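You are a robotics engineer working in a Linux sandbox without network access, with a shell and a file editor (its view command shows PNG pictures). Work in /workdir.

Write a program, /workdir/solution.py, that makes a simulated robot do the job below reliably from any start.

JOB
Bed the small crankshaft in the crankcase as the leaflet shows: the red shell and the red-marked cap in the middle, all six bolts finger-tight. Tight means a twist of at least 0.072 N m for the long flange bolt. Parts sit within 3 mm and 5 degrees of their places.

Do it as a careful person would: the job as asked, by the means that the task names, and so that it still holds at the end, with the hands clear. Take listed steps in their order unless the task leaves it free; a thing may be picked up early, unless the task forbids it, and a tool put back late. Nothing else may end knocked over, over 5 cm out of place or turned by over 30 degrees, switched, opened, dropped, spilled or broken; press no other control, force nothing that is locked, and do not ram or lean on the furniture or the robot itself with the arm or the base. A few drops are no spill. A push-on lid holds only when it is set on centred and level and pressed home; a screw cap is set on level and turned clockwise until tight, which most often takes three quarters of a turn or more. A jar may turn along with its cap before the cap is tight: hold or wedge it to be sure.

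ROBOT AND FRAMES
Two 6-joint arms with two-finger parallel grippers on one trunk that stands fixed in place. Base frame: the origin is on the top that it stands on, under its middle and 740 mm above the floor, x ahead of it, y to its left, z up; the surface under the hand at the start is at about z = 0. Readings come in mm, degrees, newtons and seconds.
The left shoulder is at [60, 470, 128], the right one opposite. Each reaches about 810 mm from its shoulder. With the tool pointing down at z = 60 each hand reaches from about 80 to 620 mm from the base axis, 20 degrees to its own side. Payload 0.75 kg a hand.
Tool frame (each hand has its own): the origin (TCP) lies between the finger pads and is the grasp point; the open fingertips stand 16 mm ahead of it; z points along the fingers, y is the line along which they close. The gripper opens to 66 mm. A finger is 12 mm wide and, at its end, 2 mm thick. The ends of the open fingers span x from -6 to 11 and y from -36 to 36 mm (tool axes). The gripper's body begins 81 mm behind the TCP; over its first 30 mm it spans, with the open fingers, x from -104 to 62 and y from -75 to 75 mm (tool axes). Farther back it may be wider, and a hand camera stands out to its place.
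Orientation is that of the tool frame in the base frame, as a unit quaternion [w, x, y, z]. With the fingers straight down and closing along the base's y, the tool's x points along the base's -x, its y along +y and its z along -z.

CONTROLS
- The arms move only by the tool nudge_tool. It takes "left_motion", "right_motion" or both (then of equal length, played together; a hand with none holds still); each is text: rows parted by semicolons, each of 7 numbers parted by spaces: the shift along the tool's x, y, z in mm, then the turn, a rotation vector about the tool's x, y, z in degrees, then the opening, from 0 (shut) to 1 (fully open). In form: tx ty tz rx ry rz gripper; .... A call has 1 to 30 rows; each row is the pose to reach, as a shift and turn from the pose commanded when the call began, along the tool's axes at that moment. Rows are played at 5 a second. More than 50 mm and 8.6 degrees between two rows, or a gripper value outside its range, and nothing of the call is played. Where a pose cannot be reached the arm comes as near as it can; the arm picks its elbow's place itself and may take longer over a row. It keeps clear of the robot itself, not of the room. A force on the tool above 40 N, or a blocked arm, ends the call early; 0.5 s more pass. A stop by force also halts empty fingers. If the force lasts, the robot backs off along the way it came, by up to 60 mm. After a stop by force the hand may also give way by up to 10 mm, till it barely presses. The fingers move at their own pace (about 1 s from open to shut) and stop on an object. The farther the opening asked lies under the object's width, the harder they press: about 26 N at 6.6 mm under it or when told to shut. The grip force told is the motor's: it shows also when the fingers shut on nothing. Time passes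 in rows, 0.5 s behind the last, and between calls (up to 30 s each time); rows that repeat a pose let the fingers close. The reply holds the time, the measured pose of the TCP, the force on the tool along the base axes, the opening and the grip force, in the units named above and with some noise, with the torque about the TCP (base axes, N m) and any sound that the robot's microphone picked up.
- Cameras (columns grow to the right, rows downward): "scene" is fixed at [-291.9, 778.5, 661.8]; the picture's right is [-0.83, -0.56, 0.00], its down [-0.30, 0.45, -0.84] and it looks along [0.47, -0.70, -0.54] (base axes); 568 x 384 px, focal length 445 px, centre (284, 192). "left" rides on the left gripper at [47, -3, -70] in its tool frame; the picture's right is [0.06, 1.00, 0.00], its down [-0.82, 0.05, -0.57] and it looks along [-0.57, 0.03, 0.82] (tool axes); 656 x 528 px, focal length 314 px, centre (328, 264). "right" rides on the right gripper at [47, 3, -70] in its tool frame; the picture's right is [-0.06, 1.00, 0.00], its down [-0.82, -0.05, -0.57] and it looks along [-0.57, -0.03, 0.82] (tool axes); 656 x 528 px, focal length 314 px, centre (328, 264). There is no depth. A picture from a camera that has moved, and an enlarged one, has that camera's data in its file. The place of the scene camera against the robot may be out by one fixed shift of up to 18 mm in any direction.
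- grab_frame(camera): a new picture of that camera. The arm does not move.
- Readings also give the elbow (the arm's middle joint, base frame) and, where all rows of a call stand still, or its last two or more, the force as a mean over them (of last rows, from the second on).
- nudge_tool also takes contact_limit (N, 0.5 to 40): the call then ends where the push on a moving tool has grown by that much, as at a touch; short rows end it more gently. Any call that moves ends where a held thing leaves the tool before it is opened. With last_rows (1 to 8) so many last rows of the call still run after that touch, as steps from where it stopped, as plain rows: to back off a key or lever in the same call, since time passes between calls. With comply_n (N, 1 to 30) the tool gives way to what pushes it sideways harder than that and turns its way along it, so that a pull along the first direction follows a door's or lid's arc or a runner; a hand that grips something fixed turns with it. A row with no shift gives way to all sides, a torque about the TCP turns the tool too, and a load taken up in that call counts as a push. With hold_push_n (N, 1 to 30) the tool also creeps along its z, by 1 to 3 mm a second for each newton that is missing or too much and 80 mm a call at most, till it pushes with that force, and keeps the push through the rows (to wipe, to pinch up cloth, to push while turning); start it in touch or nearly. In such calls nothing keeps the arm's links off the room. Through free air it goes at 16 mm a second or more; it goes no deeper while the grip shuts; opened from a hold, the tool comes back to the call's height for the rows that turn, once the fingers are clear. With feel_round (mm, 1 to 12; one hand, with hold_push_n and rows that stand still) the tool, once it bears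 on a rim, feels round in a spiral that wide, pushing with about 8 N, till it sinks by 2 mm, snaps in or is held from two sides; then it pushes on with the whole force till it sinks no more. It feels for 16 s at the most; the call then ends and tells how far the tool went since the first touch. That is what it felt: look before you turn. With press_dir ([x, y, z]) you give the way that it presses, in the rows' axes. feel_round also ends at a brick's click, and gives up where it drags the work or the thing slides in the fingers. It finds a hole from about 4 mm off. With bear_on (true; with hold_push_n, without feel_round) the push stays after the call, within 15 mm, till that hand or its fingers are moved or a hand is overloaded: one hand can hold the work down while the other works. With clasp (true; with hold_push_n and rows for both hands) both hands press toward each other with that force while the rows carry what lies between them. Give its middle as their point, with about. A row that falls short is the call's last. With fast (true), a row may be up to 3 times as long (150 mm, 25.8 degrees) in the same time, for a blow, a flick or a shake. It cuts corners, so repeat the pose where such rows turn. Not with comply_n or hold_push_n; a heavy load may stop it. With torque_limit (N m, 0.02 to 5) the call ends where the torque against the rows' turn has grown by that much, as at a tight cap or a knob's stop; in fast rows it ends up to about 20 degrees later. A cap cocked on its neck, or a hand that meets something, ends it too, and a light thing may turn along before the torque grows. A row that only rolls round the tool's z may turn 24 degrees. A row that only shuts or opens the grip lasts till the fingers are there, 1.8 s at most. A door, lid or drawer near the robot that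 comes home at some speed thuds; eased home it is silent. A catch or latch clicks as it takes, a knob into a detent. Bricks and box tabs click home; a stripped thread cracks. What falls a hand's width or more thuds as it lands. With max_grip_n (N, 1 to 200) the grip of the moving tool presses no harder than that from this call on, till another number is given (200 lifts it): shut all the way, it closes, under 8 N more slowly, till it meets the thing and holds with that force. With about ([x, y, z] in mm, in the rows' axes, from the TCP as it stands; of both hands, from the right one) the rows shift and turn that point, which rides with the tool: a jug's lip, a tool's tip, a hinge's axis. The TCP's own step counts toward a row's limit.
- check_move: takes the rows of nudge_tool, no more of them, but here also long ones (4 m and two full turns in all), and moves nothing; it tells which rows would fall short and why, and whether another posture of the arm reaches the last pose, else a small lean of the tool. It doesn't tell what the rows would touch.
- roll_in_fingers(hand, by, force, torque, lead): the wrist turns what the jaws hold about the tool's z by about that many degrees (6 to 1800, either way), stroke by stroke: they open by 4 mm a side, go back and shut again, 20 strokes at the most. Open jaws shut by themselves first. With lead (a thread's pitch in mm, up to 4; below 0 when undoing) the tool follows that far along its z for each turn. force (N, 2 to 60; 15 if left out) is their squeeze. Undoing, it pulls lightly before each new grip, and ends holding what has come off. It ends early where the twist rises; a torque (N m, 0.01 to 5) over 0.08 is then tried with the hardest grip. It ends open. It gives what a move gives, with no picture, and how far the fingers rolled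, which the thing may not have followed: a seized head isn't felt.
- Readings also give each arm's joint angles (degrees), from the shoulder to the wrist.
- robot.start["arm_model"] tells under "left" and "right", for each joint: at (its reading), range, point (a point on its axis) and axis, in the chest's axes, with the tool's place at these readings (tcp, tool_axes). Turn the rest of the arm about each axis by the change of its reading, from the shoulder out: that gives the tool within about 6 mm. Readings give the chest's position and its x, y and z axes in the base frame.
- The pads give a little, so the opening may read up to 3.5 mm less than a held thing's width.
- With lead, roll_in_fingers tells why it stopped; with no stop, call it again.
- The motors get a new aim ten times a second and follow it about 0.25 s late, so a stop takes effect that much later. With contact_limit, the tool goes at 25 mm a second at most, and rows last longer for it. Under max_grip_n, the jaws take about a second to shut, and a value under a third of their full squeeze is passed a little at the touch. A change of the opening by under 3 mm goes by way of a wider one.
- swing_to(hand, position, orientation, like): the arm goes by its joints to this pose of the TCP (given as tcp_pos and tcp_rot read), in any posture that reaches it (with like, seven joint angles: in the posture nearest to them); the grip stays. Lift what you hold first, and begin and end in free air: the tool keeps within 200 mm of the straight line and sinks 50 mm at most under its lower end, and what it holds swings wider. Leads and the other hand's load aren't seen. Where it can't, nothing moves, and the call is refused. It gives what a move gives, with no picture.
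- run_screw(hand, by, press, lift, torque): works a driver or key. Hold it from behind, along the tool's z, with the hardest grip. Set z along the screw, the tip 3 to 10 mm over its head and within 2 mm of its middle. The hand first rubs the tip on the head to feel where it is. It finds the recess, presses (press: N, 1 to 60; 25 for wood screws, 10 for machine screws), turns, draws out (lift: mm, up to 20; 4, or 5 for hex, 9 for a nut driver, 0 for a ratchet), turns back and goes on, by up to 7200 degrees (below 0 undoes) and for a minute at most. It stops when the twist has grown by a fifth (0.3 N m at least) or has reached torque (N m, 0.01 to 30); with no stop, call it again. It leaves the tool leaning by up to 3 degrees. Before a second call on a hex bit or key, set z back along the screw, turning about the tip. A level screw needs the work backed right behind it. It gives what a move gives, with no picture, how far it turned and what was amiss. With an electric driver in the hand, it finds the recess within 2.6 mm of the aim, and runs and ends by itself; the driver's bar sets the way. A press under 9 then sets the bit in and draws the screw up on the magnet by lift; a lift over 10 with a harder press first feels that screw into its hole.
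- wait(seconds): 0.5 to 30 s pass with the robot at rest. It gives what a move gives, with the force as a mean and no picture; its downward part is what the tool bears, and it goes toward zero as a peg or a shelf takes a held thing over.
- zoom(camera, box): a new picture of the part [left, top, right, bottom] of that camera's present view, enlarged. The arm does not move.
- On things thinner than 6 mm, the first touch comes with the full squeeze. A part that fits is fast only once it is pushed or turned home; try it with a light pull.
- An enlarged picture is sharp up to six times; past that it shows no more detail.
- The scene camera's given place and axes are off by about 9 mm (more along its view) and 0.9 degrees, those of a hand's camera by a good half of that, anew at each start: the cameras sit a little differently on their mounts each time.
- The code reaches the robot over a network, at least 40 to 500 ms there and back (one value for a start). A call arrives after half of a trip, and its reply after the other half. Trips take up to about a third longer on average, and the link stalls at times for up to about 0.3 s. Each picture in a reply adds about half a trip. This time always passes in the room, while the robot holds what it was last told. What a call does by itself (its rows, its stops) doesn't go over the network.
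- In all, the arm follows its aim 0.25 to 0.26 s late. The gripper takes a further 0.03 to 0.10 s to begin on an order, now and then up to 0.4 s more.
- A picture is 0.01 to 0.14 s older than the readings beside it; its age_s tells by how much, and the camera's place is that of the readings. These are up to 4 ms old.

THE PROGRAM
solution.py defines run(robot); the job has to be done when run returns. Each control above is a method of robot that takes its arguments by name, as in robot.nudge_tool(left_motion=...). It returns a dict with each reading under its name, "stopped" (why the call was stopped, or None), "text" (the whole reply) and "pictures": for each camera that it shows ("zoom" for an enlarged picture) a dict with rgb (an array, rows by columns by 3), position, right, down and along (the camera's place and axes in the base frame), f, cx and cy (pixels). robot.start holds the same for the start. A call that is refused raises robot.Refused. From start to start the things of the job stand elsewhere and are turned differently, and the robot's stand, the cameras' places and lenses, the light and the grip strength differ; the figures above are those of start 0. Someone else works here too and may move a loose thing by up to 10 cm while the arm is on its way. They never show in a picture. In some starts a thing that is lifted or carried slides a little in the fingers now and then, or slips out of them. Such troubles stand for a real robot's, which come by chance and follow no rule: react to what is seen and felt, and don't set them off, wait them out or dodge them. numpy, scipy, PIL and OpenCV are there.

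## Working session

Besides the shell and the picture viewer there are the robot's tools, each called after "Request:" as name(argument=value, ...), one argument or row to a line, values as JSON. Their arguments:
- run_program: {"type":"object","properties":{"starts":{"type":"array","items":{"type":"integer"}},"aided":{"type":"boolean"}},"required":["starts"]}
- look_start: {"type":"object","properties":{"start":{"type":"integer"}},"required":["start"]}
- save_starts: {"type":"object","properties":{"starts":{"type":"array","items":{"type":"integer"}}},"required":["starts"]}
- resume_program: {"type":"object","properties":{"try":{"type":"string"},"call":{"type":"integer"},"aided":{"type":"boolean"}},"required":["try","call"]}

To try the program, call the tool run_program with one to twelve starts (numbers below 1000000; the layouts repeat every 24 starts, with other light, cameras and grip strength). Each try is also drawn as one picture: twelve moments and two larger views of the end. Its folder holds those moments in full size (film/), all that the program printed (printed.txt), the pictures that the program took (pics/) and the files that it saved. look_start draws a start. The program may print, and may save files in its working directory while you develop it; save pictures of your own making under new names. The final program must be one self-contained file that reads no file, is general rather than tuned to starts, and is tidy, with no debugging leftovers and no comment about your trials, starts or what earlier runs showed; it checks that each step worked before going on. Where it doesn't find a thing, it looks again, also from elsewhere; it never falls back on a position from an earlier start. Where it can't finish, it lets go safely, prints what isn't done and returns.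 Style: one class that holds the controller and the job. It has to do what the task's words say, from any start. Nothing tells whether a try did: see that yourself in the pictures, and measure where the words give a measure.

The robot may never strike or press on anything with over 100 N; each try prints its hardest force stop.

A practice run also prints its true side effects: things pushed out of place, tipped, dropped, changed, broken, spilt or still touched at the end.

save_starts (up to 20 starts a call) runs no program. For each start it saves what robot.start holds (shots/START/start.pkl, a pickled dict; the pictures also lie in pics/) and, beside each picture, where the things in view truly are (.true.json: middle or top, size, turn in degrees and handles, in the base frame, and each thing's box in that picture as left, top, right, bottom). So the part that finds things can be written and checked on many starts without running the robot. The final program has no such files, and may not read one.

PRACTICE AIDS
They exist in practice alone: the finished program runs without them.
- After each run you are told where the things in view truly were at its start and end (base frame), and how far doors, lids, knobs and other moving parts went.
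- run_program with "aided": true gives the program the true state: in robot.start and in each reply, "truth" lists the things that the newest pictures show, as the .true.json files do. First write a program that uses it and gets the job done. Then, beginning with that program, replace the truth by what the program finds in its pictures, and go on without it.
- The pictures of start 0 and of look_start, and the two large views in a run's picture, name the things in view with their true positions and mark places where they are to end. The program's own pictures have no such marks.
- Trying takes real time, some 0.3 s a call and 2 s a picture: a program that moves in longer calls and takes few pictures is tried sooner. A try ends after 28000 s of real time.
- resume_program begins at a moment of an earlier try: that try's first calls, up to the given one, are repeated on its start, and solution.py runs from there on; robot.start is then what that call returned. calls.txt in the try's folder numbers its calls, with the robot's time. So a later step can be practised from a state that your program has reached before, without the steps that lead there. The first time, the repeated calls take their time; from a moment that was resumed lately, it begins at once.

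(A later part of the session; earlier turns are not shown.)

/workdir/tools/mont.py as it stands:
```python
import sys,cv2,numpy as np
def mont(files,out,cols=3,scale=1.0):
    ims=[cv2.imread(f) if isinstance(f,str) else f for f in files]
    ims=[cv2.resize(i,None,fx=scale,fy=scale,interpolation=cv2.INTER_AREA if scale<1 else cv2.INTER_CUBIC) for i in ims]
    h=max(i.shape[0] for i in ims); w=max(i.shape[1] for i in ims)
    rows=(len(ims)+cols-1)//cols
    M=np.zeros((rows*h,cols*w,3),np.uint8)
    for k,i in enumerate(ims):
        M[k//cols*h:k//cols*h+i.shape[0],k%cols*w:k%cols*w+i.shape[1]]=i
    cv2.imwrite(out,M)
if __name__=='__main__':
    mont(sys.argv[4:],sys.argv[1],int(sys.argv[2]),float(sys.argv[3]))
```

Request:
run_program(
  starts=[210,211,212,213,214,215,216,217,218,219],
  aided=false,
)

```text
start 210: the program ran to its end; ended at 2895 s after 1528 calls; force stops 0; side effects: none; picture: runs/047_start210/film.png
truly, at the start (base frame, mm): small crankshaft middle [201.0, 326.0, 42.0], turned -105.0 degrees; copper bearing shell middle [-8.0, 265.0, 21.0], turned -84.0 degrees; narrow main cap middle [322.0, -266.0, 14.0], turned -119.0 degrees; red bearing shell middle [3.0, 161.0, 21.0], turned -84.0 degrees; wide main cap middle [181.0, -228.0, 14.0], turned -107.0 degrees; copper bearing shell middle [-2.0, 213.0, 21.0], turned -84.0 degrees; narrow main cap middle [115.0, -356.0, 14.0], turned -97.0 degrees; long flange bolt middle [13.0, -197.0, 29.0], turned -59.0 degrees; long flange bolt middle [52.0, -173.0, 29.0], turned -59.0 degrees; long flange bolt middle [36.0, -236.0, 29.0], turned -59.0 degrees; long flange bolt middle [76.0, -213.0, 29.0], turned -59.0 degrees; long flange bolt middle [60.0, -276.0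, 29.0], turned -59.0 degrees; long flange bolt middle [99.0, -252.0, 29.0], turned -59.0 degrees; grey bench bin middle [590.0, 450.0, 38.0], turned -94.0 degrees; crankshaft holder middle [199.0, 317.0, 19.0], turned -105.0 degrees; long bolt holder middle [56.0, -225.0, 15.0], turned -59.0 degrees
truly, at the end (base frame, mm): small crankshaft middle [160.0, -10.0, 72.0], turned -90.0 degrees; narrow main cap middle [160.0, 46.0, 86.0], turned -91.0 degrees; wide main cap middle [160.0, -20.0, 86.0], turned -90.0 degrees; narrow main cap middle [160.0, -86.0, 86.0], turned -90.0 degrees; long flange bolt middle [187.0, -20.0, 85.0], turned -46.0 degrees; long flange bolt middle [134.0, -20.0, 85.0], turned -47.0 degrees; long flange bolt middle [186.0, 46.0, 85.0], turned -45.0 degrees; long flange bolt middle [133.0, 46.0, 85.0], turned -105.0 degrees; long flange bolt middle [187.0, -86.0, 85.0], turned -102.0 degrees; long flange bolt middle [134.0, -86.0, 85.0], turned -107.0 degrees; crankshaft holder middle [199.0, 317.0, 19.0], turned -105.0 degrees; long bolt holder middle [56.0, -224.0, 15.0], turned -59.0 degrees; shell holder middle [-2.0, 213.0, 12.0], turned -84.0 degrees; leaflet middle [405.0, 85.0, 133.0], turned -99.0 degrees
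Done: the crankshaft is bedded and all six bolts are finger-tight.

start 211: the program ran to its end; ended at 2536 s after 1796 calls; force stops 0; side effects: none; picture: runs/047_start211/film.png
truly, at the start (base frame, mm): small crankshaft middle [255.0, 417.0, 42.0], turned -96.0 degrees; copper bearing shell middle [118.0, 353.0, 21.0], turned -106.0 degrees; narrow main cap middle [260.0, -197.0, 14.0], turned -86.0 degrees; red bearing shell middle [88.0, 253.0, 21.0], turned -106.0 degrees; wide main cap middle [277.0, -57.0, 14.0], turned -62.0 degrees; copper bearing shell middle [103.0, 303.0, 21.0], turned -106.0 degrees; narrow main cap middle [116.0, -286.0, 14.0], turned -107.0 degrees; long flange bolt middle [102.0, -100.0, 29.0], turned -124.0 degrees; long flange bolt middle [140.0, -125.0, 29.0], turned -124.0 degrees; long flange bolt middle [76.0, -138.0, 29.0], turned -124.0 degrees; long flange bolt middle [114.0, -164.0, 29.0], turned -124.0 degrees; long flange bolt middle [51.0, -176.0, 29.0], turned -124.0 degrees; long flange bolt middle [89.0, -202.0, 29.0], turned -124.0 degrees; leaflet middle [463.0, -11.0, 133.0], turned -94.0 degrees; long bolt holder middle [95.0, -151.0, 15.0], turned -124.0 degrees; shell holder middle [103.0, 303.0, 12.0], turned -106.0 degrees
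truly, at the end (base frame, mm): small crankshaft middle [160.0, 89.0, 72.0], turned -90.0 degrees; copper bearing shell middle [160.0, 14.0, 63.0], turned -90.0 degrees; narrow main cap middle [160.0, 14.0, 86.0], turned -90.0 degrees; wide main cap middle [160.0, 80.0, 86.0], turned -90.0 degrees; narrow main cap middle [160.0, 145.0, 86.0], turned -90.0 degrees; long flange bolt middle [134.0, 14.0, 85.0], turned -166.0 degrees; long flange bolt middle [187.0, 14.0, 85.0], turned 172.0 degrees; long flange bolt middle [134.0, 80.0, 85.0], turned 160.0 degrees; long flange bolt middle [187.0, 80.0, 85.0], turned -165.0 degrees; long flange bolt middle [134.0, 146.0, 85.0], turned -167.0 degrees; long flange bolt middle [187.0, 146.0, 85.0], turned 154.0 degrees; shell holder middle [103.0, 304.0, 12.0], turned -107.0 degrees; long bolt holder middle [95.0, -151.0, 15.0], turned -124.0 degrees; crankshaft holder middle [254.0, 407.0, 19.0], turned -96.0 degrees; leaflet middle [463.0, -11.0, 133.0], turned -94.0 degrees
Done: the crankshaft is bedded and all six bolts are finger-tight.

start 212: the program ran to its end; ended at 2406 s after 1551 calls; force stops 0; side effects: none; picture: runs/047_start212/film.png
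truly, at the start (base frame, mm): small crankshaft middle [177.0, 311.0, 42.0], turned -92.0 degrees; copper bearing shell middle [5.0, 219.0, 21.0], turned -75.0 degrees; narrow main cap middle [191.0, -144.0, 14.0], turned -105.0 degrees; red bearing shell middle [31.0, 118.0, 21.0], turned -75.0 degrees; wide main cap middle [289.0, -170.0, 14.0], turned -125.0 degrees; copper bearing shell middle [18.0, 169.0, 21.0], turned -75.0 degrees; narrow main cap middle [219.0, -258.0, 14.0], turned -98.0 degrees; long flange bolt middle [6.0, -225.0, 29.0], turned -63.0 degrees; long flange bolt middle [47.0, -203.0, 29.0], turned -63.0 degrees; long flange bolt middle [27.0, -265.0, 29.0], turned -63.0 degrees; long flange bolt middle [68.0, -244.0, 29.0], turned -63.0 degrees; long flange bolt middle [48.0, -306.0, 29.0], turned -63.0 degrees; long flange bolt middle [89.0, -285.0, 29.0], turned -63.0 degrees; crankshaft holder middle [177.0, 301.0, 19.0], turned -92.0 degrees; grey bench bin middle [590.0, 500.0, 38.0], turned -94.0 degrees; leaflet middle [385.0, 105.0, 133.0], turned -96.0 degrees
truly, at the end (base frame, mm): small crankshaft middle [160.0, 40.0, 72.0], turned -90.0 degrees; narrow main cap middle [160.0, -36.0, 86.0], turned -90.0 degrees; wide main cap middle [160.0, 30.0, 86.0], turned -90.0 degrees; narrow main cap middle [160.0, 96.0, 86.0], turned -90.0 degrees; long flange bolt middle [186.0, 30.0, 85.0], turned -108.0 degrees; long flange bolt middle [133.0, 30.0, 85.0], turned -107.0 degrees; long flange bolt middle [187.0, -36.0, 85.0], turned -126.0 degrees; long flange bolt middle [134.0, -36.0, 85.0], turned -108.0 degrees; long flange bolt middle [186.0, 96.0, 85.0], turned -168.0 degrees; long flange bolt middle [133.0, 96.0, 85.0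], turned -169.0 degrees; crankshaft holder middle [176.0, 301.0, 19.0], turned -92.0 degrees; long bolt holder middle [48.0, -255.0, 15.0], turned -62.0 degrees; shell holder middle [18.0, 169.0, 12.0], turned -75.0 degrees; leaflet middle [385.0, 105.0, 133.0], turned -96.0 degrees
Done: the crankshaft is bedded and all six bolts are finger-tight.

start 213: the program ran to its end; ended at 2374 s after 1461 calls; force stops 1, the hardest at 40 N; side effects: none; picture: runs/047_start213/film.png
truly, at the start (base frame, mm): small crankshaft middle [202.0, 277.0, 42.0], turned -106.0 degrees; copper bearing shell middle [6.0, 285.0, 21.0], turned -93.0 degrees; narrow main cap middle [210.0, -279.0, 14.0], turned -64.0 degrees; red bearing shell middle [1.0, 181.0, 21.0], turned -93.0 degrees; wide main cap middle [204.0, -184.0, 14.0], turned -104.0 degrees; copper bearing shell middle [3.0, 233.0, 21.0], turned -93.0 degrees; narrow main cap middle [201.0, -391.0, 14.0], turned -102.0 degrees; long flange bolt middle [63.0, -176.0, 29.0], turned -107.0 degrees; long flange bolt middle [107.0, -189.0, 29.0], turned -107.0 degrees; long flange bolt middle [50.0, -220.0, 29.0], turned -107.0 degrees; long flange bolt middle [94.0, -233.0, 29.0], turned -107.0 degrees; long flange bolt middle [36.0, -263.0, 29.0], turned -107.0 degrees; long flange bolt middle [80.0, -277.0, 29.0], turned -107.0 degrees; grey bench bin middle [590.0, 450.0, 38.0], turned -94.0 degrees; crankshaft holder middle [200.0, 267.0, 19.0], turned -106.0 degrees; long bolt holder middle [72.0, -226.0, 15.0], turned -107.0 degrees
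truly, at the end (base frame, mm): small crankshaft middle [160.0, -10.0, 72.0], turned -90.0 degrees; narrow main cap middle [160.0, 46.0, 86.0], turned -91.0 degrees; wide main cap middle [160.0, -20.0, 86.0], turned -90.0 degrees; narrow main cap middle [160.0, -86.0, 86.0], turned -91.0 degrees; long flange bolt middle [134.0, -20.0, 85.0], turned -109.0 degrees; long flange bolt middle [187.0, -20.0, 85.0], turned -108.0 degrees; long flange bolt middle [134.0, 46.0, 85.0], turned -123.0 degrees; long flange bolt middle [187.0, 46.0, 85.0], turned -167.0 degrees; long flange bolt middle [134.0, -86.0, 85.0], turned -108.0 degrees; long flange bolt middle [187.0, -86.0, 85.0], turned -109.0 degrees; crankshaft holder middle [200.0, 268.0, 19.0], turned -106.0 degrees; long bolt holder middle [71.0, -226.0, 15.0], turned -107.0 degrees; shell holder middle [4.0, 233.0, 12.0], turned -93.0 degrees; leaflet middle [422.0, -83.0, 133.0], turned -75.0 degrees
Done: the crankshaft is bedded and all six bolts are finger-tight.

start 214: the program ran to its end; ended at 2874 s after 1745 calls; force stops 0; side effects: none; picture: runs/047_start214/film.png
truly, at the start (base frame, mm): small crankshaft middle [265.0, 367.0, 42.0], turned -99.0 degrees; copper bearing shell middle [50.0, 278.0, 21.0], turned -109.0 degrees; narrow main cap middle [220.0, -179.0, 14.0], turned -118.0 degrees; red bearing shell middle [16.0, 180.0, 21.0], turned -109.0 degrees; wide main cap middle [232.0, -111.0, 14.0], turned -71.0 degrees; copper bearing shell middle [33.0, 229.0, 21.0], turned -109.0 degrees; narrow main cap middle [112.0, -256.0, 14.0], turned -89.0 degrees; leaflet middle [489.0, 5.0, 133.0], turned -106.0 degrees; long bolt holder middle [103.0, -123.0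, 15.0], turned -113.0 degrees; crankshaft holder middle [263.0, 358.0, 19.0], turned -99.0 degrees; shell holder middle [33.0, 229.0, 12.0], turned -109.0 degrees
truly, at the end (base frame, mm): small crankshaft middle [160.0, 90.0, 72.0], turned -90.0 degrees; narrow main cap middle [160.0, 14.0, 86.0], turned -90.0 degrees; wide main cap middle [160.0, 80.0, 86.0], turned -90.0 degrees; narrow main cap middle [160.0, 146.0, 86.0], turned -90.0 degrees; long flange bolt middle [133.0, 14.0, 85.0], turned -108.0 degrees; long flange bolt middle [134.0, 80.0, 85.0], turned -107.0 degrees; long flange bolt middle [186.0, 80.0, 85.0], turned -141.0 degrees; long flange bolt middle [134.0, 146.0, 85.0], turned -108.0 degrees; crankshaft holder middle [263.0, 358.0, 19.0], turned -99.0 degrees; shell holder middle [33.0, 230.0, 12.0], turned -109.0 degrees; long bolt holder middle [102.0, -123.0, 15.0], turned -113.0 degrees
Done: the crankshaft is bedded and all six bolts are finger-tight.

start 215: the program ran to its end; ended at 3309 s after 1944 calls; force stops 0; side effects: none; picture: runs/047_start215/film.png
truly, at the start (base frame, mm): small crankshaft middle [184.0, 233.0, 42.0], turned -97.0 degrees; copper bearing shell middle [52.0, 329.0, 21.0], turned -91.0 degrees; narrow main cap middle [220.0, -284.0, 14.0], turned -90.0 degrees; red bearing shell middle [50.0, 225.0, 21.0], turned -91.0 degrees; wide main cap middle [254.0, -193.0, 14.0], turned -98.0 degrees; copper bearing shell middle [51.0, 277.0, 21.0], turned -91.0 degrees; narrow main cap middle [232.0, -348.0, 14.0], turned -126.0 degrees; long flange bolt middle [83.0, -199.0, 29.0], turned -127.0 degrees; long flange bolt middle [120.0, -226.0, 29.0], turned -127.0 degrees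; long flange bolt middle [56.0, -235.0, 29.0], turned -127.0 degrees; long flange bolt middle [93.0, -263.0, 29.0], turned -127.0 degrees; long flange bolt middle [28.0, -272.0, 29.0], turned -127.0 degrees; long flange bolt middle [65.0, -300.0, 29.0], turned -127.0 degrees; grey bench bin middle [590.0, 450.0, 38.0], turned -94.0 degrees; crankshaft holder middle [183.0, 223.0, 19.0], turned -97.0 degrees; leaflet middle [416.0, 111.0, 133.0], turned -92.0 degrees
truly, at the end (base frame, mm): small crankshaft middle [160.0, -11.0, 72.0], turned -90.0 degrees; narrow main cap middle [160.0, 46.0, 86.0], turned 90.0 degrees; wide main cap middle [160.0, -21.0, 86.0], turned -90.0 degrees; narrow main cap middle [160.0, -86.0, 86.0], turned -90.0 degrees; long flange bolt middle [134.0, -20.0, 85.0], turned -165.0 degrees; long flange bolt middle [187.0, -20.0, 85.0], turned -167.0 degrees; long flange bolt middle [133.0, 46.0, 85.0], turned 132.0 degrees; long flange bolt middle [186.0, 46.0, 85.0], turned 133.0 degrees; long flange bolt middle [134.0, -86.0, 85.0], turned -167.0 degrees; long flange bolt middle [187.0, -86.0, 85.0], turned 176.0 degrees; long bolt holder middle [74.0, -249.0, 15.0], turned -127.0 degrees; crankshaft holder middle [183.0, 223.0, 19.0], turned -97.0 degrees; shell holder middle [50.0, 277.0, 12.0], turned -92.0 degrees; leaflet middle [416.0, 111.0, 133.0], turned -92.0 degrees
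Done: the crankshaft is bedded and all six bolts are finger-tight.

start 216: the program ran to its end; ended at 2204 s after 1416 calls; force stops 0; side effects: none; picture: runs/047_start216/film.png
truly, at the start (base frame, mm): small crankshaft middle [281.0, 310.0, 42.0], turned -94.0 degrees; copper bearing shell middle [51.0, 317.0, 21.0], turned -54.0 degrees; narrow main cap middle [226.0, -263.0, 14.0], turned -58.0 degrees; red bearing shell middle [112.0, 232.0, 21.0], turned -54.0 degrees; wide main cap middle [248.0, -192.0, 14.0], turned -120.0 degrees; copper bearing shell middle [82.0, 274.0, 21.0], turned -54.0 degrees; narrow main cap middle [206.0, -374.0, 14.0], turned -69.0 degrees; long flange bolt middle [25.0, -214.0, 29.0], turned -83.0 degrees; long flange bolt middle [70.0, -208.0, 29.0], turned -83.0 degrees; long flange bolt middle [31.0, -260.0, 29.0], turned -83.0 degrees; long flange bolt middle [76.0, -254.0, 29.0], turned -83.0 degrees; long flange bolt middle [36.0, -305.0, 29.0], turned -83.0 degrees; long flange bolt middle [82.0, -299.0, 29.0], turned -83.0 degrees; grey bench bin middle [590.0, 450.0, 38.0], turned -94.0 degrees; crankshaft holder middle [281.0, 301.0, 19.0], turned -94.0 degrees; leaflet middle [430.0, -146.0, 133.0], turned -98.0 degrees
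truly, at the end (base frame, mm): small crankshaft middle [160.0, -11.0, 72.0], turned -90.0 degrees; copper bearing shell middle [160.0, -86.0, 63.0], turned -90.0 degrees; narrow main cap middle [160.0, 45.0, 86.0], turned -90.0 degrees; wide main cap middle [160.0, -20.0, 86.0], turned -90.0 degrees; narrow main cap middle [160.0, -86.0, 86.0], turned -91.0 degrees; long flange bolt middle [187.0, -20.0, 85.0], turned -106.0 degrees; long flange bolt middle [134.0, -20.0, 85.0], turned -126.0 degrees; long flange bolt middle [187.0, 46.0, 85.0], turned -125.0 degrees; long flange bolt middle [133.0, 46.0, 85.0], turned -103.0 degrees; long flange bolt middle [187.0, -86.0, 85.0], turned -48.0 degrees; long flange bolt middle [133.0, -86.0, 85.0], turned -108.0 degrees; shell holder middle [81.0, 275.0, 12.0], turned -54.0 degrees; long bolt holder middle [53.0, -257.0, 15.0], turned -83.0 degrees; crankshaft holder middle [280.0, 301.0, 19.0], turned -94.0 degrees; leaflet middle [430.0, -146.0, 133.0], turned -98.0 degrees
Done: the crankshaft is bedded and all six bolts are finger-tight.

start 217: the program ran to its end; ended at 2152 s after 1420 calls; force stops 0; side effects: none; picture: runs/047_start217/film.png
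truly, at the start (base frame, mm): small crankshaft middle [233.0, 312.0, 42.0], turned -103.0 degrees; copper bearing shell middle [75.0, 246.0, 21.0], turned -121.0 degrees; narrow main cap middle [159.0, -199.0, 14.0], turned -110.0 degrees; wide main cap middle [268.0, -183.0, 14.0], turned -59.0 degrees; copper bearing shell middle [48.0, 202.0, 21.0], turned -121.0 degrees; narrow main cap middle [229.0, -263.0, 14.0], turned -63.0 degrees; long flange bolt middle [-5.0, -180.0, 29.0], turned -74.0 degrees; long flange bolt middle [39.0, -167.0, 29.0], turned -74.0 degrees; long flange bolt middle [7.0, -224.0, 29.0], turned -74.0 degrees; long flange bolt middle [51.0, -211.0, 29.0], turned -74.0 degrees; long flange bolt middle [19.0, -268.0, 29.0], turned -74.0 degrees; long flange bolt middle [64.0, -256.0, 29.0], turned -74.0 degrees; crankshaft holder middle [231.0, 303.0, 19.0], turned -103.0 degrees; leaflet middle [469.0, -54.0, 133.0], turned -91.0 degrees; grey bench bin middle [590.0, 450.0, 38.0], turned -94.0 degrees; long bolt holder middle [29.0, -218.0, 15.0], turned -74.0 degrees
truly, at the end (base frame, mm): small crankshaft middle [160.0, -10.0, 72.0], turned -90.0 degrees; narrow main cap middle [160.0, 46.0, 86.0], turned -90.0 degrees; wide main cap middle [160.0, -20.0, 86.0], turned -90.0 degrees; narrow main cap middle [160.0, -86.0, 86.0], turned -90.0 degrees; long flange bolt middle [187.0, -20.0, 85.0], turned -105.0 degrees; long flange bolt middle [134.0, -20.0, 85.0], turned -166.0 degrees; long flange bolt middle [186.0, 46.0, 85.0], turned -142.0 degrees; long flange bolt middle [133.0, 46.0, 85.0], turned -108.0 degrees; long flange bolt middle [186.0, -86.0, 85.0], turned -108.0 degrees; long flange bolt middle [133.0,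 -86.0, 85.0], turned -169.0 degrees; crankshaft holder middle [231.0, 303.0, 19.0], turned -103.0 degrees; long bolt holder middle [29.0, -218.0, 15.0], turned -74.0 degrees; shell holder middle [49.0, 203.0, 12.0], turned -121.0 degrees; leaflet middle [469.0, -54.0, 133.0], turned -91.0 degrees
Done: the crankshaft is bedded and all six bolts are finger-tight.

start 218: the program ran to its end; ended at 794 s after 344 calls; force stops 0; side effects: none; picture: runs/047_start218/film.png
truly, at the start (base frame, mm): small crankshaft middle [237.0, 268.0, 42.0], turned -117.0 degrees; copper bearing shell middle [80.0, 209.0, 21.0], turned -119.0 degrees; narrow main cap middle [167.0, -288.0, 14.0], turned -65.0 degrees; red bearing shell middle [30.0, 118.0, 21.0], turned -119.0 degrees; wide main cap middle [200.0, -190.0, 14.0], turned -75.0 degrees; copper bearing shell middle [55.0, 164.0, 21.0], turned -119.0 degrees; narrow main cap middle [255.0, -372.0, 14.0], turned -51.0 degrees; long flange bolt middle [19.0, -226.0, 29.0], turned -76.0 degrees; long flange bolt middle [63.0, -215.0, 29.0], turned -76.0 degrees; long flange bolt middle [30.0, -271.0, 29.0], turned -76.0 degrees; long flange bolt middle [75.0, -260.0, 29.0], turned -76.0 degrees; long flange bolt middle [41.0, -316.0, 29.0], turned -76.0 degrees; long flange bolt middle [86.0, -304.0, 29.0], turned -76.0 degrees; grey bench bin middle [590.0, 450.0, 38.0], turned -94.0 degrees; crankshaft holder middle [233.0, 260.0, 19.0], turned -117.0 degrees; long bolt holder middle [52.0, -265.0, 15.0], turned -76.0 degrees
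truly, at the end (base frame, mm): small crankshaft middle [187.0, 99.0, 58.0], turned -112.0 degrees; copper bearing shell middle [160.0, -86.0, 63.0], turned -90.0 degrees; narrow main cap middle [167.0, -288.0, 14.0], turned -65.0 degrees; red bearing shell middle [162.0, -22.0, 64.0], turned -90.0 degrees; wide main cap middle [200.0, -190.0, 14.0], turned -75.0 degrees; copper bearing shell middle [161.0, 44.0, 64.0], turned -90.0 degrees; narrow main cap middle [255.0, -372.0, 14.0], turned -51.0 degrees; long flange bolt middle [19.0, -226.0, 29.0], turned -76.0 degrees; long flange bolt middle [63.0, -215.0, 29.0], turned -76.0 degrees; long flange bolt middle [30.0, -271.0, 29.0], turned -76.0 degrees; long flange bolt middle [75.0, -260.0, 29.0], turned -76.0 degrees; long flange bolt middle [41.0, -316.0, 29.0], turned -76.0 degrees; long flange bolt middle [86.0, -304.0, 29.0], turned -76.0 degrees; long bolt holder middle [52.0, -265.0, 15.0], turned -76.0 degrees; crankshaft holder middle [233.0, 260.0, 19.0], turned -117.0 degrees; shell holder middle [55.0, 164.0, 12.0], turned -119.0 degrees
Stopped: a crankshaft that slipped from the fingers was not found again. Not done: laying the crankshaft, setting the caps on, putting the bolts in, tightening the bolts.

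start 219: the program ran to its end; ended at 3192 s after 1787 calls; force stops 0; side effects: none; picture: runs/047_start219/film.png
truly, at the start (base frame, mm): small crankshaft middle [231.0, 415.0, 42.0], turned -65.0 degrees; copper bearing shell middle [39.0, 258.0, 21.0], turned -95.0 degrees; narrow main cap middle [207.0, -182.0, 14.0], turned -77.0 degrees; red bearing shell middle [29.0, 155.0, 21.0], turned -95.0 degrees; wide main cap middle [257.0, -88.0, 14.0], turned -109.0 degrees; copper bearing shell middle [34.0, 206.0, 21.0], turned -95.0 degrees; narrow main cap middle [202.0, -272.0, 14.0], turned -62.0 degrees; long flange bolt middle [36.0, -140.0, 29.0], turned -102.0 degrees; long flange bolt middle [81.0, -150.0, 29.0], turned -102.0 degrees; long flange bolt middle [26.0, -185.0, 29.0], turned -102.0 degrees; long flange bolt middle [71.0, -195.0, 29.0], turned -102.0 degrees; long flange bolt middle [16.0, -230.0, 29.0], turned -102.0 degrees; long flange bolt middle [61.0, -240.0, 29.0], turned -102.0 degrees; leaflet middle [460.0, 7.0, 133.0], turned -103.0 degrees; long bolt holder middle [48.0, -190.0, 15.0], turned -102.0 degrees; shell holder middle [34.0, 206.0, 12.0], turned -95.0 degrees
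truly, at the end (base frame, mm): small crankshaft middle [160.0, 90.0, 72.0], turned -90.0 degrees; narrow main cap middle [160.0, 14.0, 86.0], turned -90.0 degrees; wide main cap middle [160.0, 80.0, 86.0], turned -90.0 degrees; narrow main cap middle [160.0, 146.0, 86.0], turned -90.0 degrees; long flange bolt middle [133.0, 14.0, 85.0], turned -106.0 degrees; long flange bolt middle [187.0, 14.0, 85.0], turned -105.0 degrees; long flange bolt middle [133.0, 80.0, 85.0], turned -164.0 degrees; long flange bolt middle [187.0, 80.0, 85.0], turned -165.0 degrees; long flange bolt middle [134.0, 146.0, 85.0], turned -107.0 degrees; long flange bolt middle [187.0, 146.0, 85.0], turned -106.0 degrees; crankshaft holder middle [235.0, 406.0, 19.0], turned -65.0 degrees; long bolt holder middle [48.0, -190.0, 15.0], turned -102.0 degrees; shell holder middle [34.0, 205.0, 12.0], turned -95.0 degrees; leaflet middle [460.0, 7.0, 133.0], turned -103.0 degrees
Done: the crankshaft is bedded and all six bolts are finger-tight.
```

```bash
cd /workdir && cmp solution.py tools/solution_v3.py && echo same && cat runs/047_start218/printed.txt | tail -30 && ls runs/047_start218 runs/047_start218/film && tail -5 runs/047_start218/calls.txt
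```

```text
same
Stopped: a crankshaft that slipped from the fingers was not found again. Not done: laying the crankshaft, setting the caps on, putting the bolts in, tightening the bolts.
runs/047_start218:
calls.txt
film
film.png
pics
printed.txt
solution.py

runs/047_start218/film:
00_0s.png
01_26s.png
02_65s.png
03_90s.png
04_131s.png
05_188s.png
06_265s.png
07_330s.png
08_456s.png
09_567s.png
10_753s.png
11_794s.png
340 781.1 s nudge_tool
341 782.7 s wait
342 783.2 s zoom
343 789.8 s nudge_tool
344 793.4 s nudge_tool
```

View /workdir/runs/047_start218/film.png

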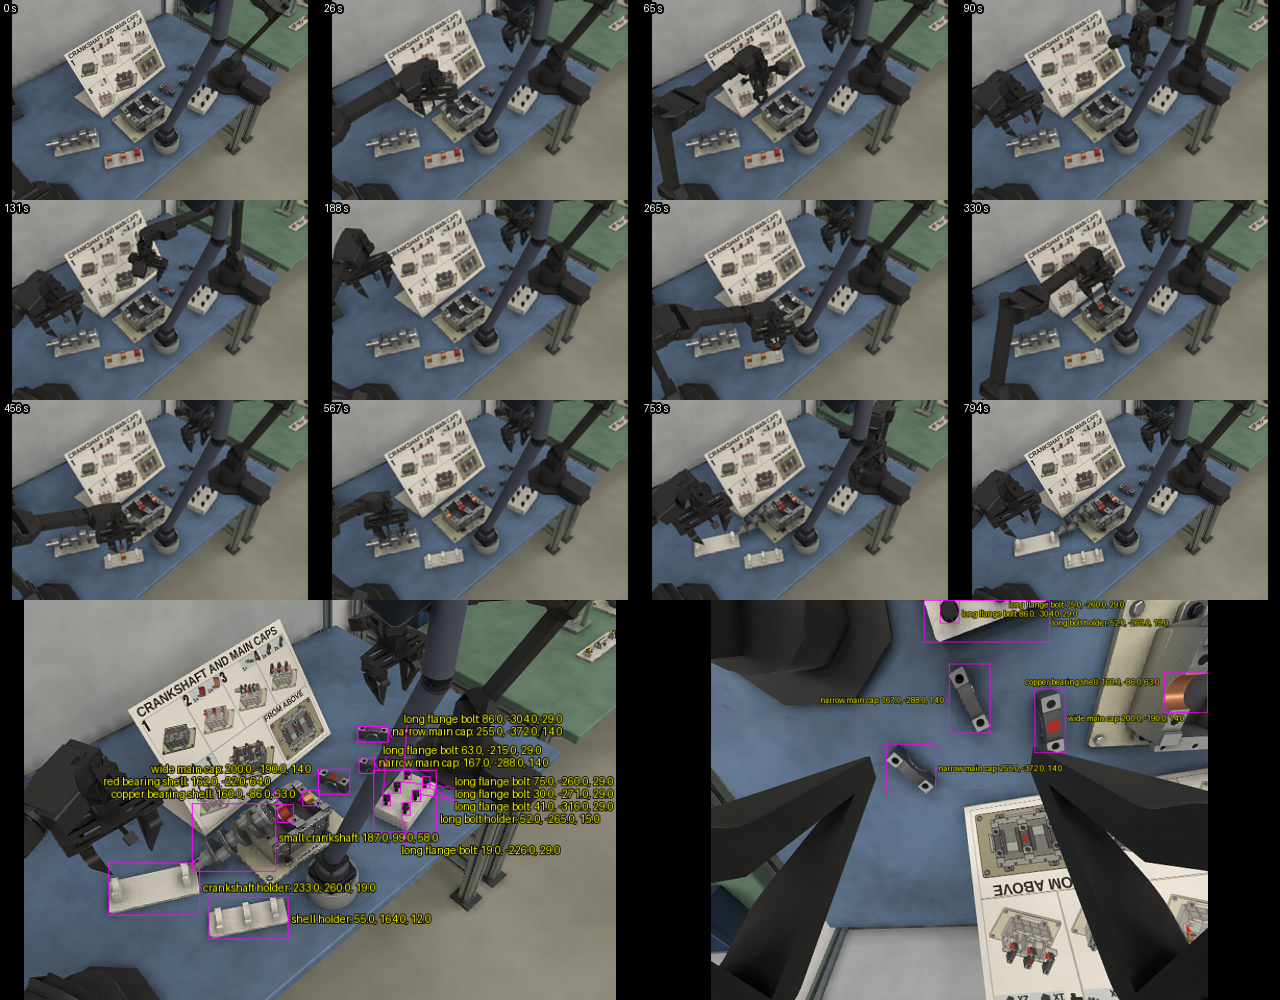

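```bash
cd /workdir && ls runs/047_start218/pics | grep -v json | tail -25 && sed -n '285,344p' runs/047_start218/calls.txt | tr '\n' ';' && python3 tools/ends.py 047; ls -la view | head; cat tools/ends.py
```

```text
236_left.png
241_zoom.png
245_zoom.png
274_left.png
288_left.png
294_zoom.png
298_zoom.png
332_zoom.png
335_zoom.png
338_zoom.png
343_zoom.png
346_zoom.png
350_zoom.png
353_zoom.png
357_zoom.png
360_zoom.png
363_zoom.png
368_zoom.png
371_zoom.png
375_zoom.png
378_zoom.png
382_zoom.png
385_zoom.png
388_zoom.png
391_zoom.png
285 603.3 s nudge_tool;286 604.9 s wait;287 605.4 s zoom;288 608.3 s nudge_tool;289 609.9 s wait;290 610.4 s zoom;291 618.7 s nudge_tool;292 620.3 s wait;293 620.8 s zoom;294 629.6 s nudge_tool;295 633.9 s nudge_tool;296 635.5 s wait;297 636.0 s zoom;298 638.9 s nudge_tool;299 640.5 s wait;300 641.0 s zoom;301 650.5 s nudge_tool;302 654.4 s nudge_tool;303 656.0 s wait;304 656.5 s zoom;305 664.4 s nudge_tool;306 666.0 s wait;307 666.5 s zoom;308 669.4 s nudge_tool;309 671.0 s wait;310 671.5 s zoom;311 688.7 s nudge_tool;312 690.3 s wait;313 690.8 s zoom;314 698.1 s nudge_tool;315 699.8 s wait;316 700.2 s zoom;317 707.9 s nudge_tool;318 711.5 s nudge_tool;319 713.1 s wait;320 713.7 s zoom;321 720.3 s nudge_tool;322 722.0 s wait;323 722.5 s zoom;324 729.4 s nudge_tool;325 733.2 s nudge_tool;326 734.8 s wait;327 735.4 s zoom;328 742.2 s nudge_tool;329 743.8 s wait;330 744.3 s zoom;331 752.6 s nudge_tool;332 754.2 s wait;333 754.7 s zoom;334 761.5 s nudge_tool;335 763.1 s wait;336 763.6 s zoom;337 771.8 s nudge_tool;338 773.4 s wait;339 773.9 s zoom;340 781.1 s nudge_tool;341 782.7 s wait;342 783.2 s zoom;343 789.8 s nudge_tool;344 793.4 s nudge_tool;total 6440
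drwxr-xr-x 2 agent agent    4096 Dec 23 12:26 .
drwxr-xr-x 9 agent agent    4096 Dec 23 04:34 ..
-rw-r--r-- 1 agent agent 1528484 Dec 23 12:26 a.png
-rw-r--r-- 1 agent agent 1483278 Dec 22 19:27 m1.png
-rw-r--r-- 1 agent agent 3564497 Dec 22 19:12 m2.png
import sys,glob,os,cv2; sys.path.insert(0,'/workdir/tools')
from mont import mont
ims=[]
for d in sorted(glob.glob(f'/workdir/runs/{sys.argv[1]}_start*')):
    p=max(glob.glob(d+'/pics/*.png'),key=lambda p:int(os.path.basename(p).split('_')[0]))
    im=cv2.imread(p)[:400,60:600]; im=cv2.resize(im,(400,296),interpolation=cv2.INTER_AREA); cv2.putText(im,d.split('start')[1],(5,20),0,.7,(0,255,255),2); ims.append(im)
if os.path.exists('/workdir/view/a.png'): os.remove('/workdir/view/a.png')
mont(ims,'/workdir/view/a.png',4)
```

View /workdir/view/a.png

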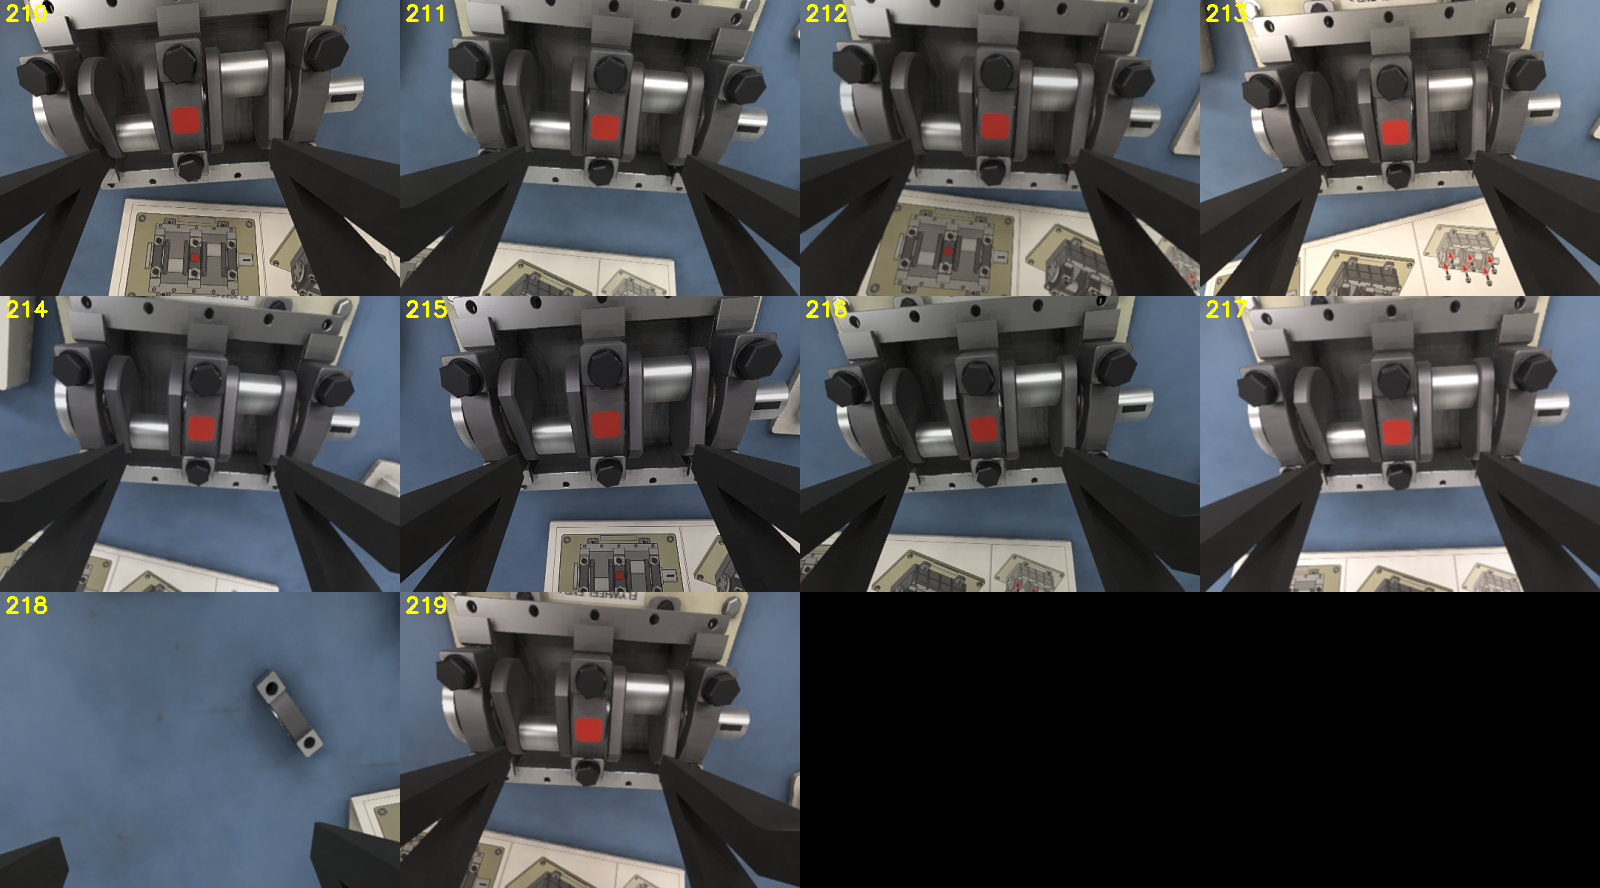

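```bash
cd /workdir && python3 - <<'E'
import sys,cv2; sys.path.insert(0,'tools')
from mont import mont
ims=[]
for n in ['288_left','294_zoom','298_zoom','332_zoom','335_zoom','338_zoom','343_zoom','346_zoom','350_zoom','353_zoom','357_zoom','360_zoom']:
    im=cv2.imread(f'runs/047_start218/pics/{n}.png'); im=cv2.resize(im,(400,322),interpolation=cv2.INTER_AREA); cv2.putText(im,n,(5,20),0,.7,(0,255,255),2); ims.append(im)
mont(ims,'view/b.png',4)
E
sed -n '250,286p' runs/047_start218/calls.txt | tr '\n' ';'
```

```text
250 539.1 s wait;251 539.6 s zoom;252 540.9 s check_move;253 543.3 s nudge_tool;254 544.9 s wait;255 545.4 s zoom;256 548.0 s nudge_tool;257 550.4 s nudge_tool;258 552.0 s nudge_tool;259 553.6 s nudge_tool;260 555.3 s nudge_tool;261 556.9 s nudge_tool;262 559.3 s nudge_tool;263 560.9 s nudge_tool;264 562.5 s nudge_tool;265 564.1 s nudge_tool;266 565.8 s nudge_tool;267 567.4 s nudge_tool;268 569.0 s nudge_tool;269 570.6 s nudge_tool;270 572.2 s nudge_tool;271 573.9 s nudge_tool;272 575.5 s nudge_tool;273 577.1 s nudge_tool;274 578.7 s nudge_tool;275 580.7 s nudge_tool;276 582.3 s nudge_tool;277 585.8 s nudge_tool;278 588.2 s nudge_tool;279 591.6 s nudge_tool;280 592.8 s swing_to;281 594.4 s nudge_tool;282 596.2 s nudge_tool;283 598.5 s nudge_tool;284 600.9 s nudge_tool;285 603.3 s nudge_tool;286 604.9 s wait;
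```

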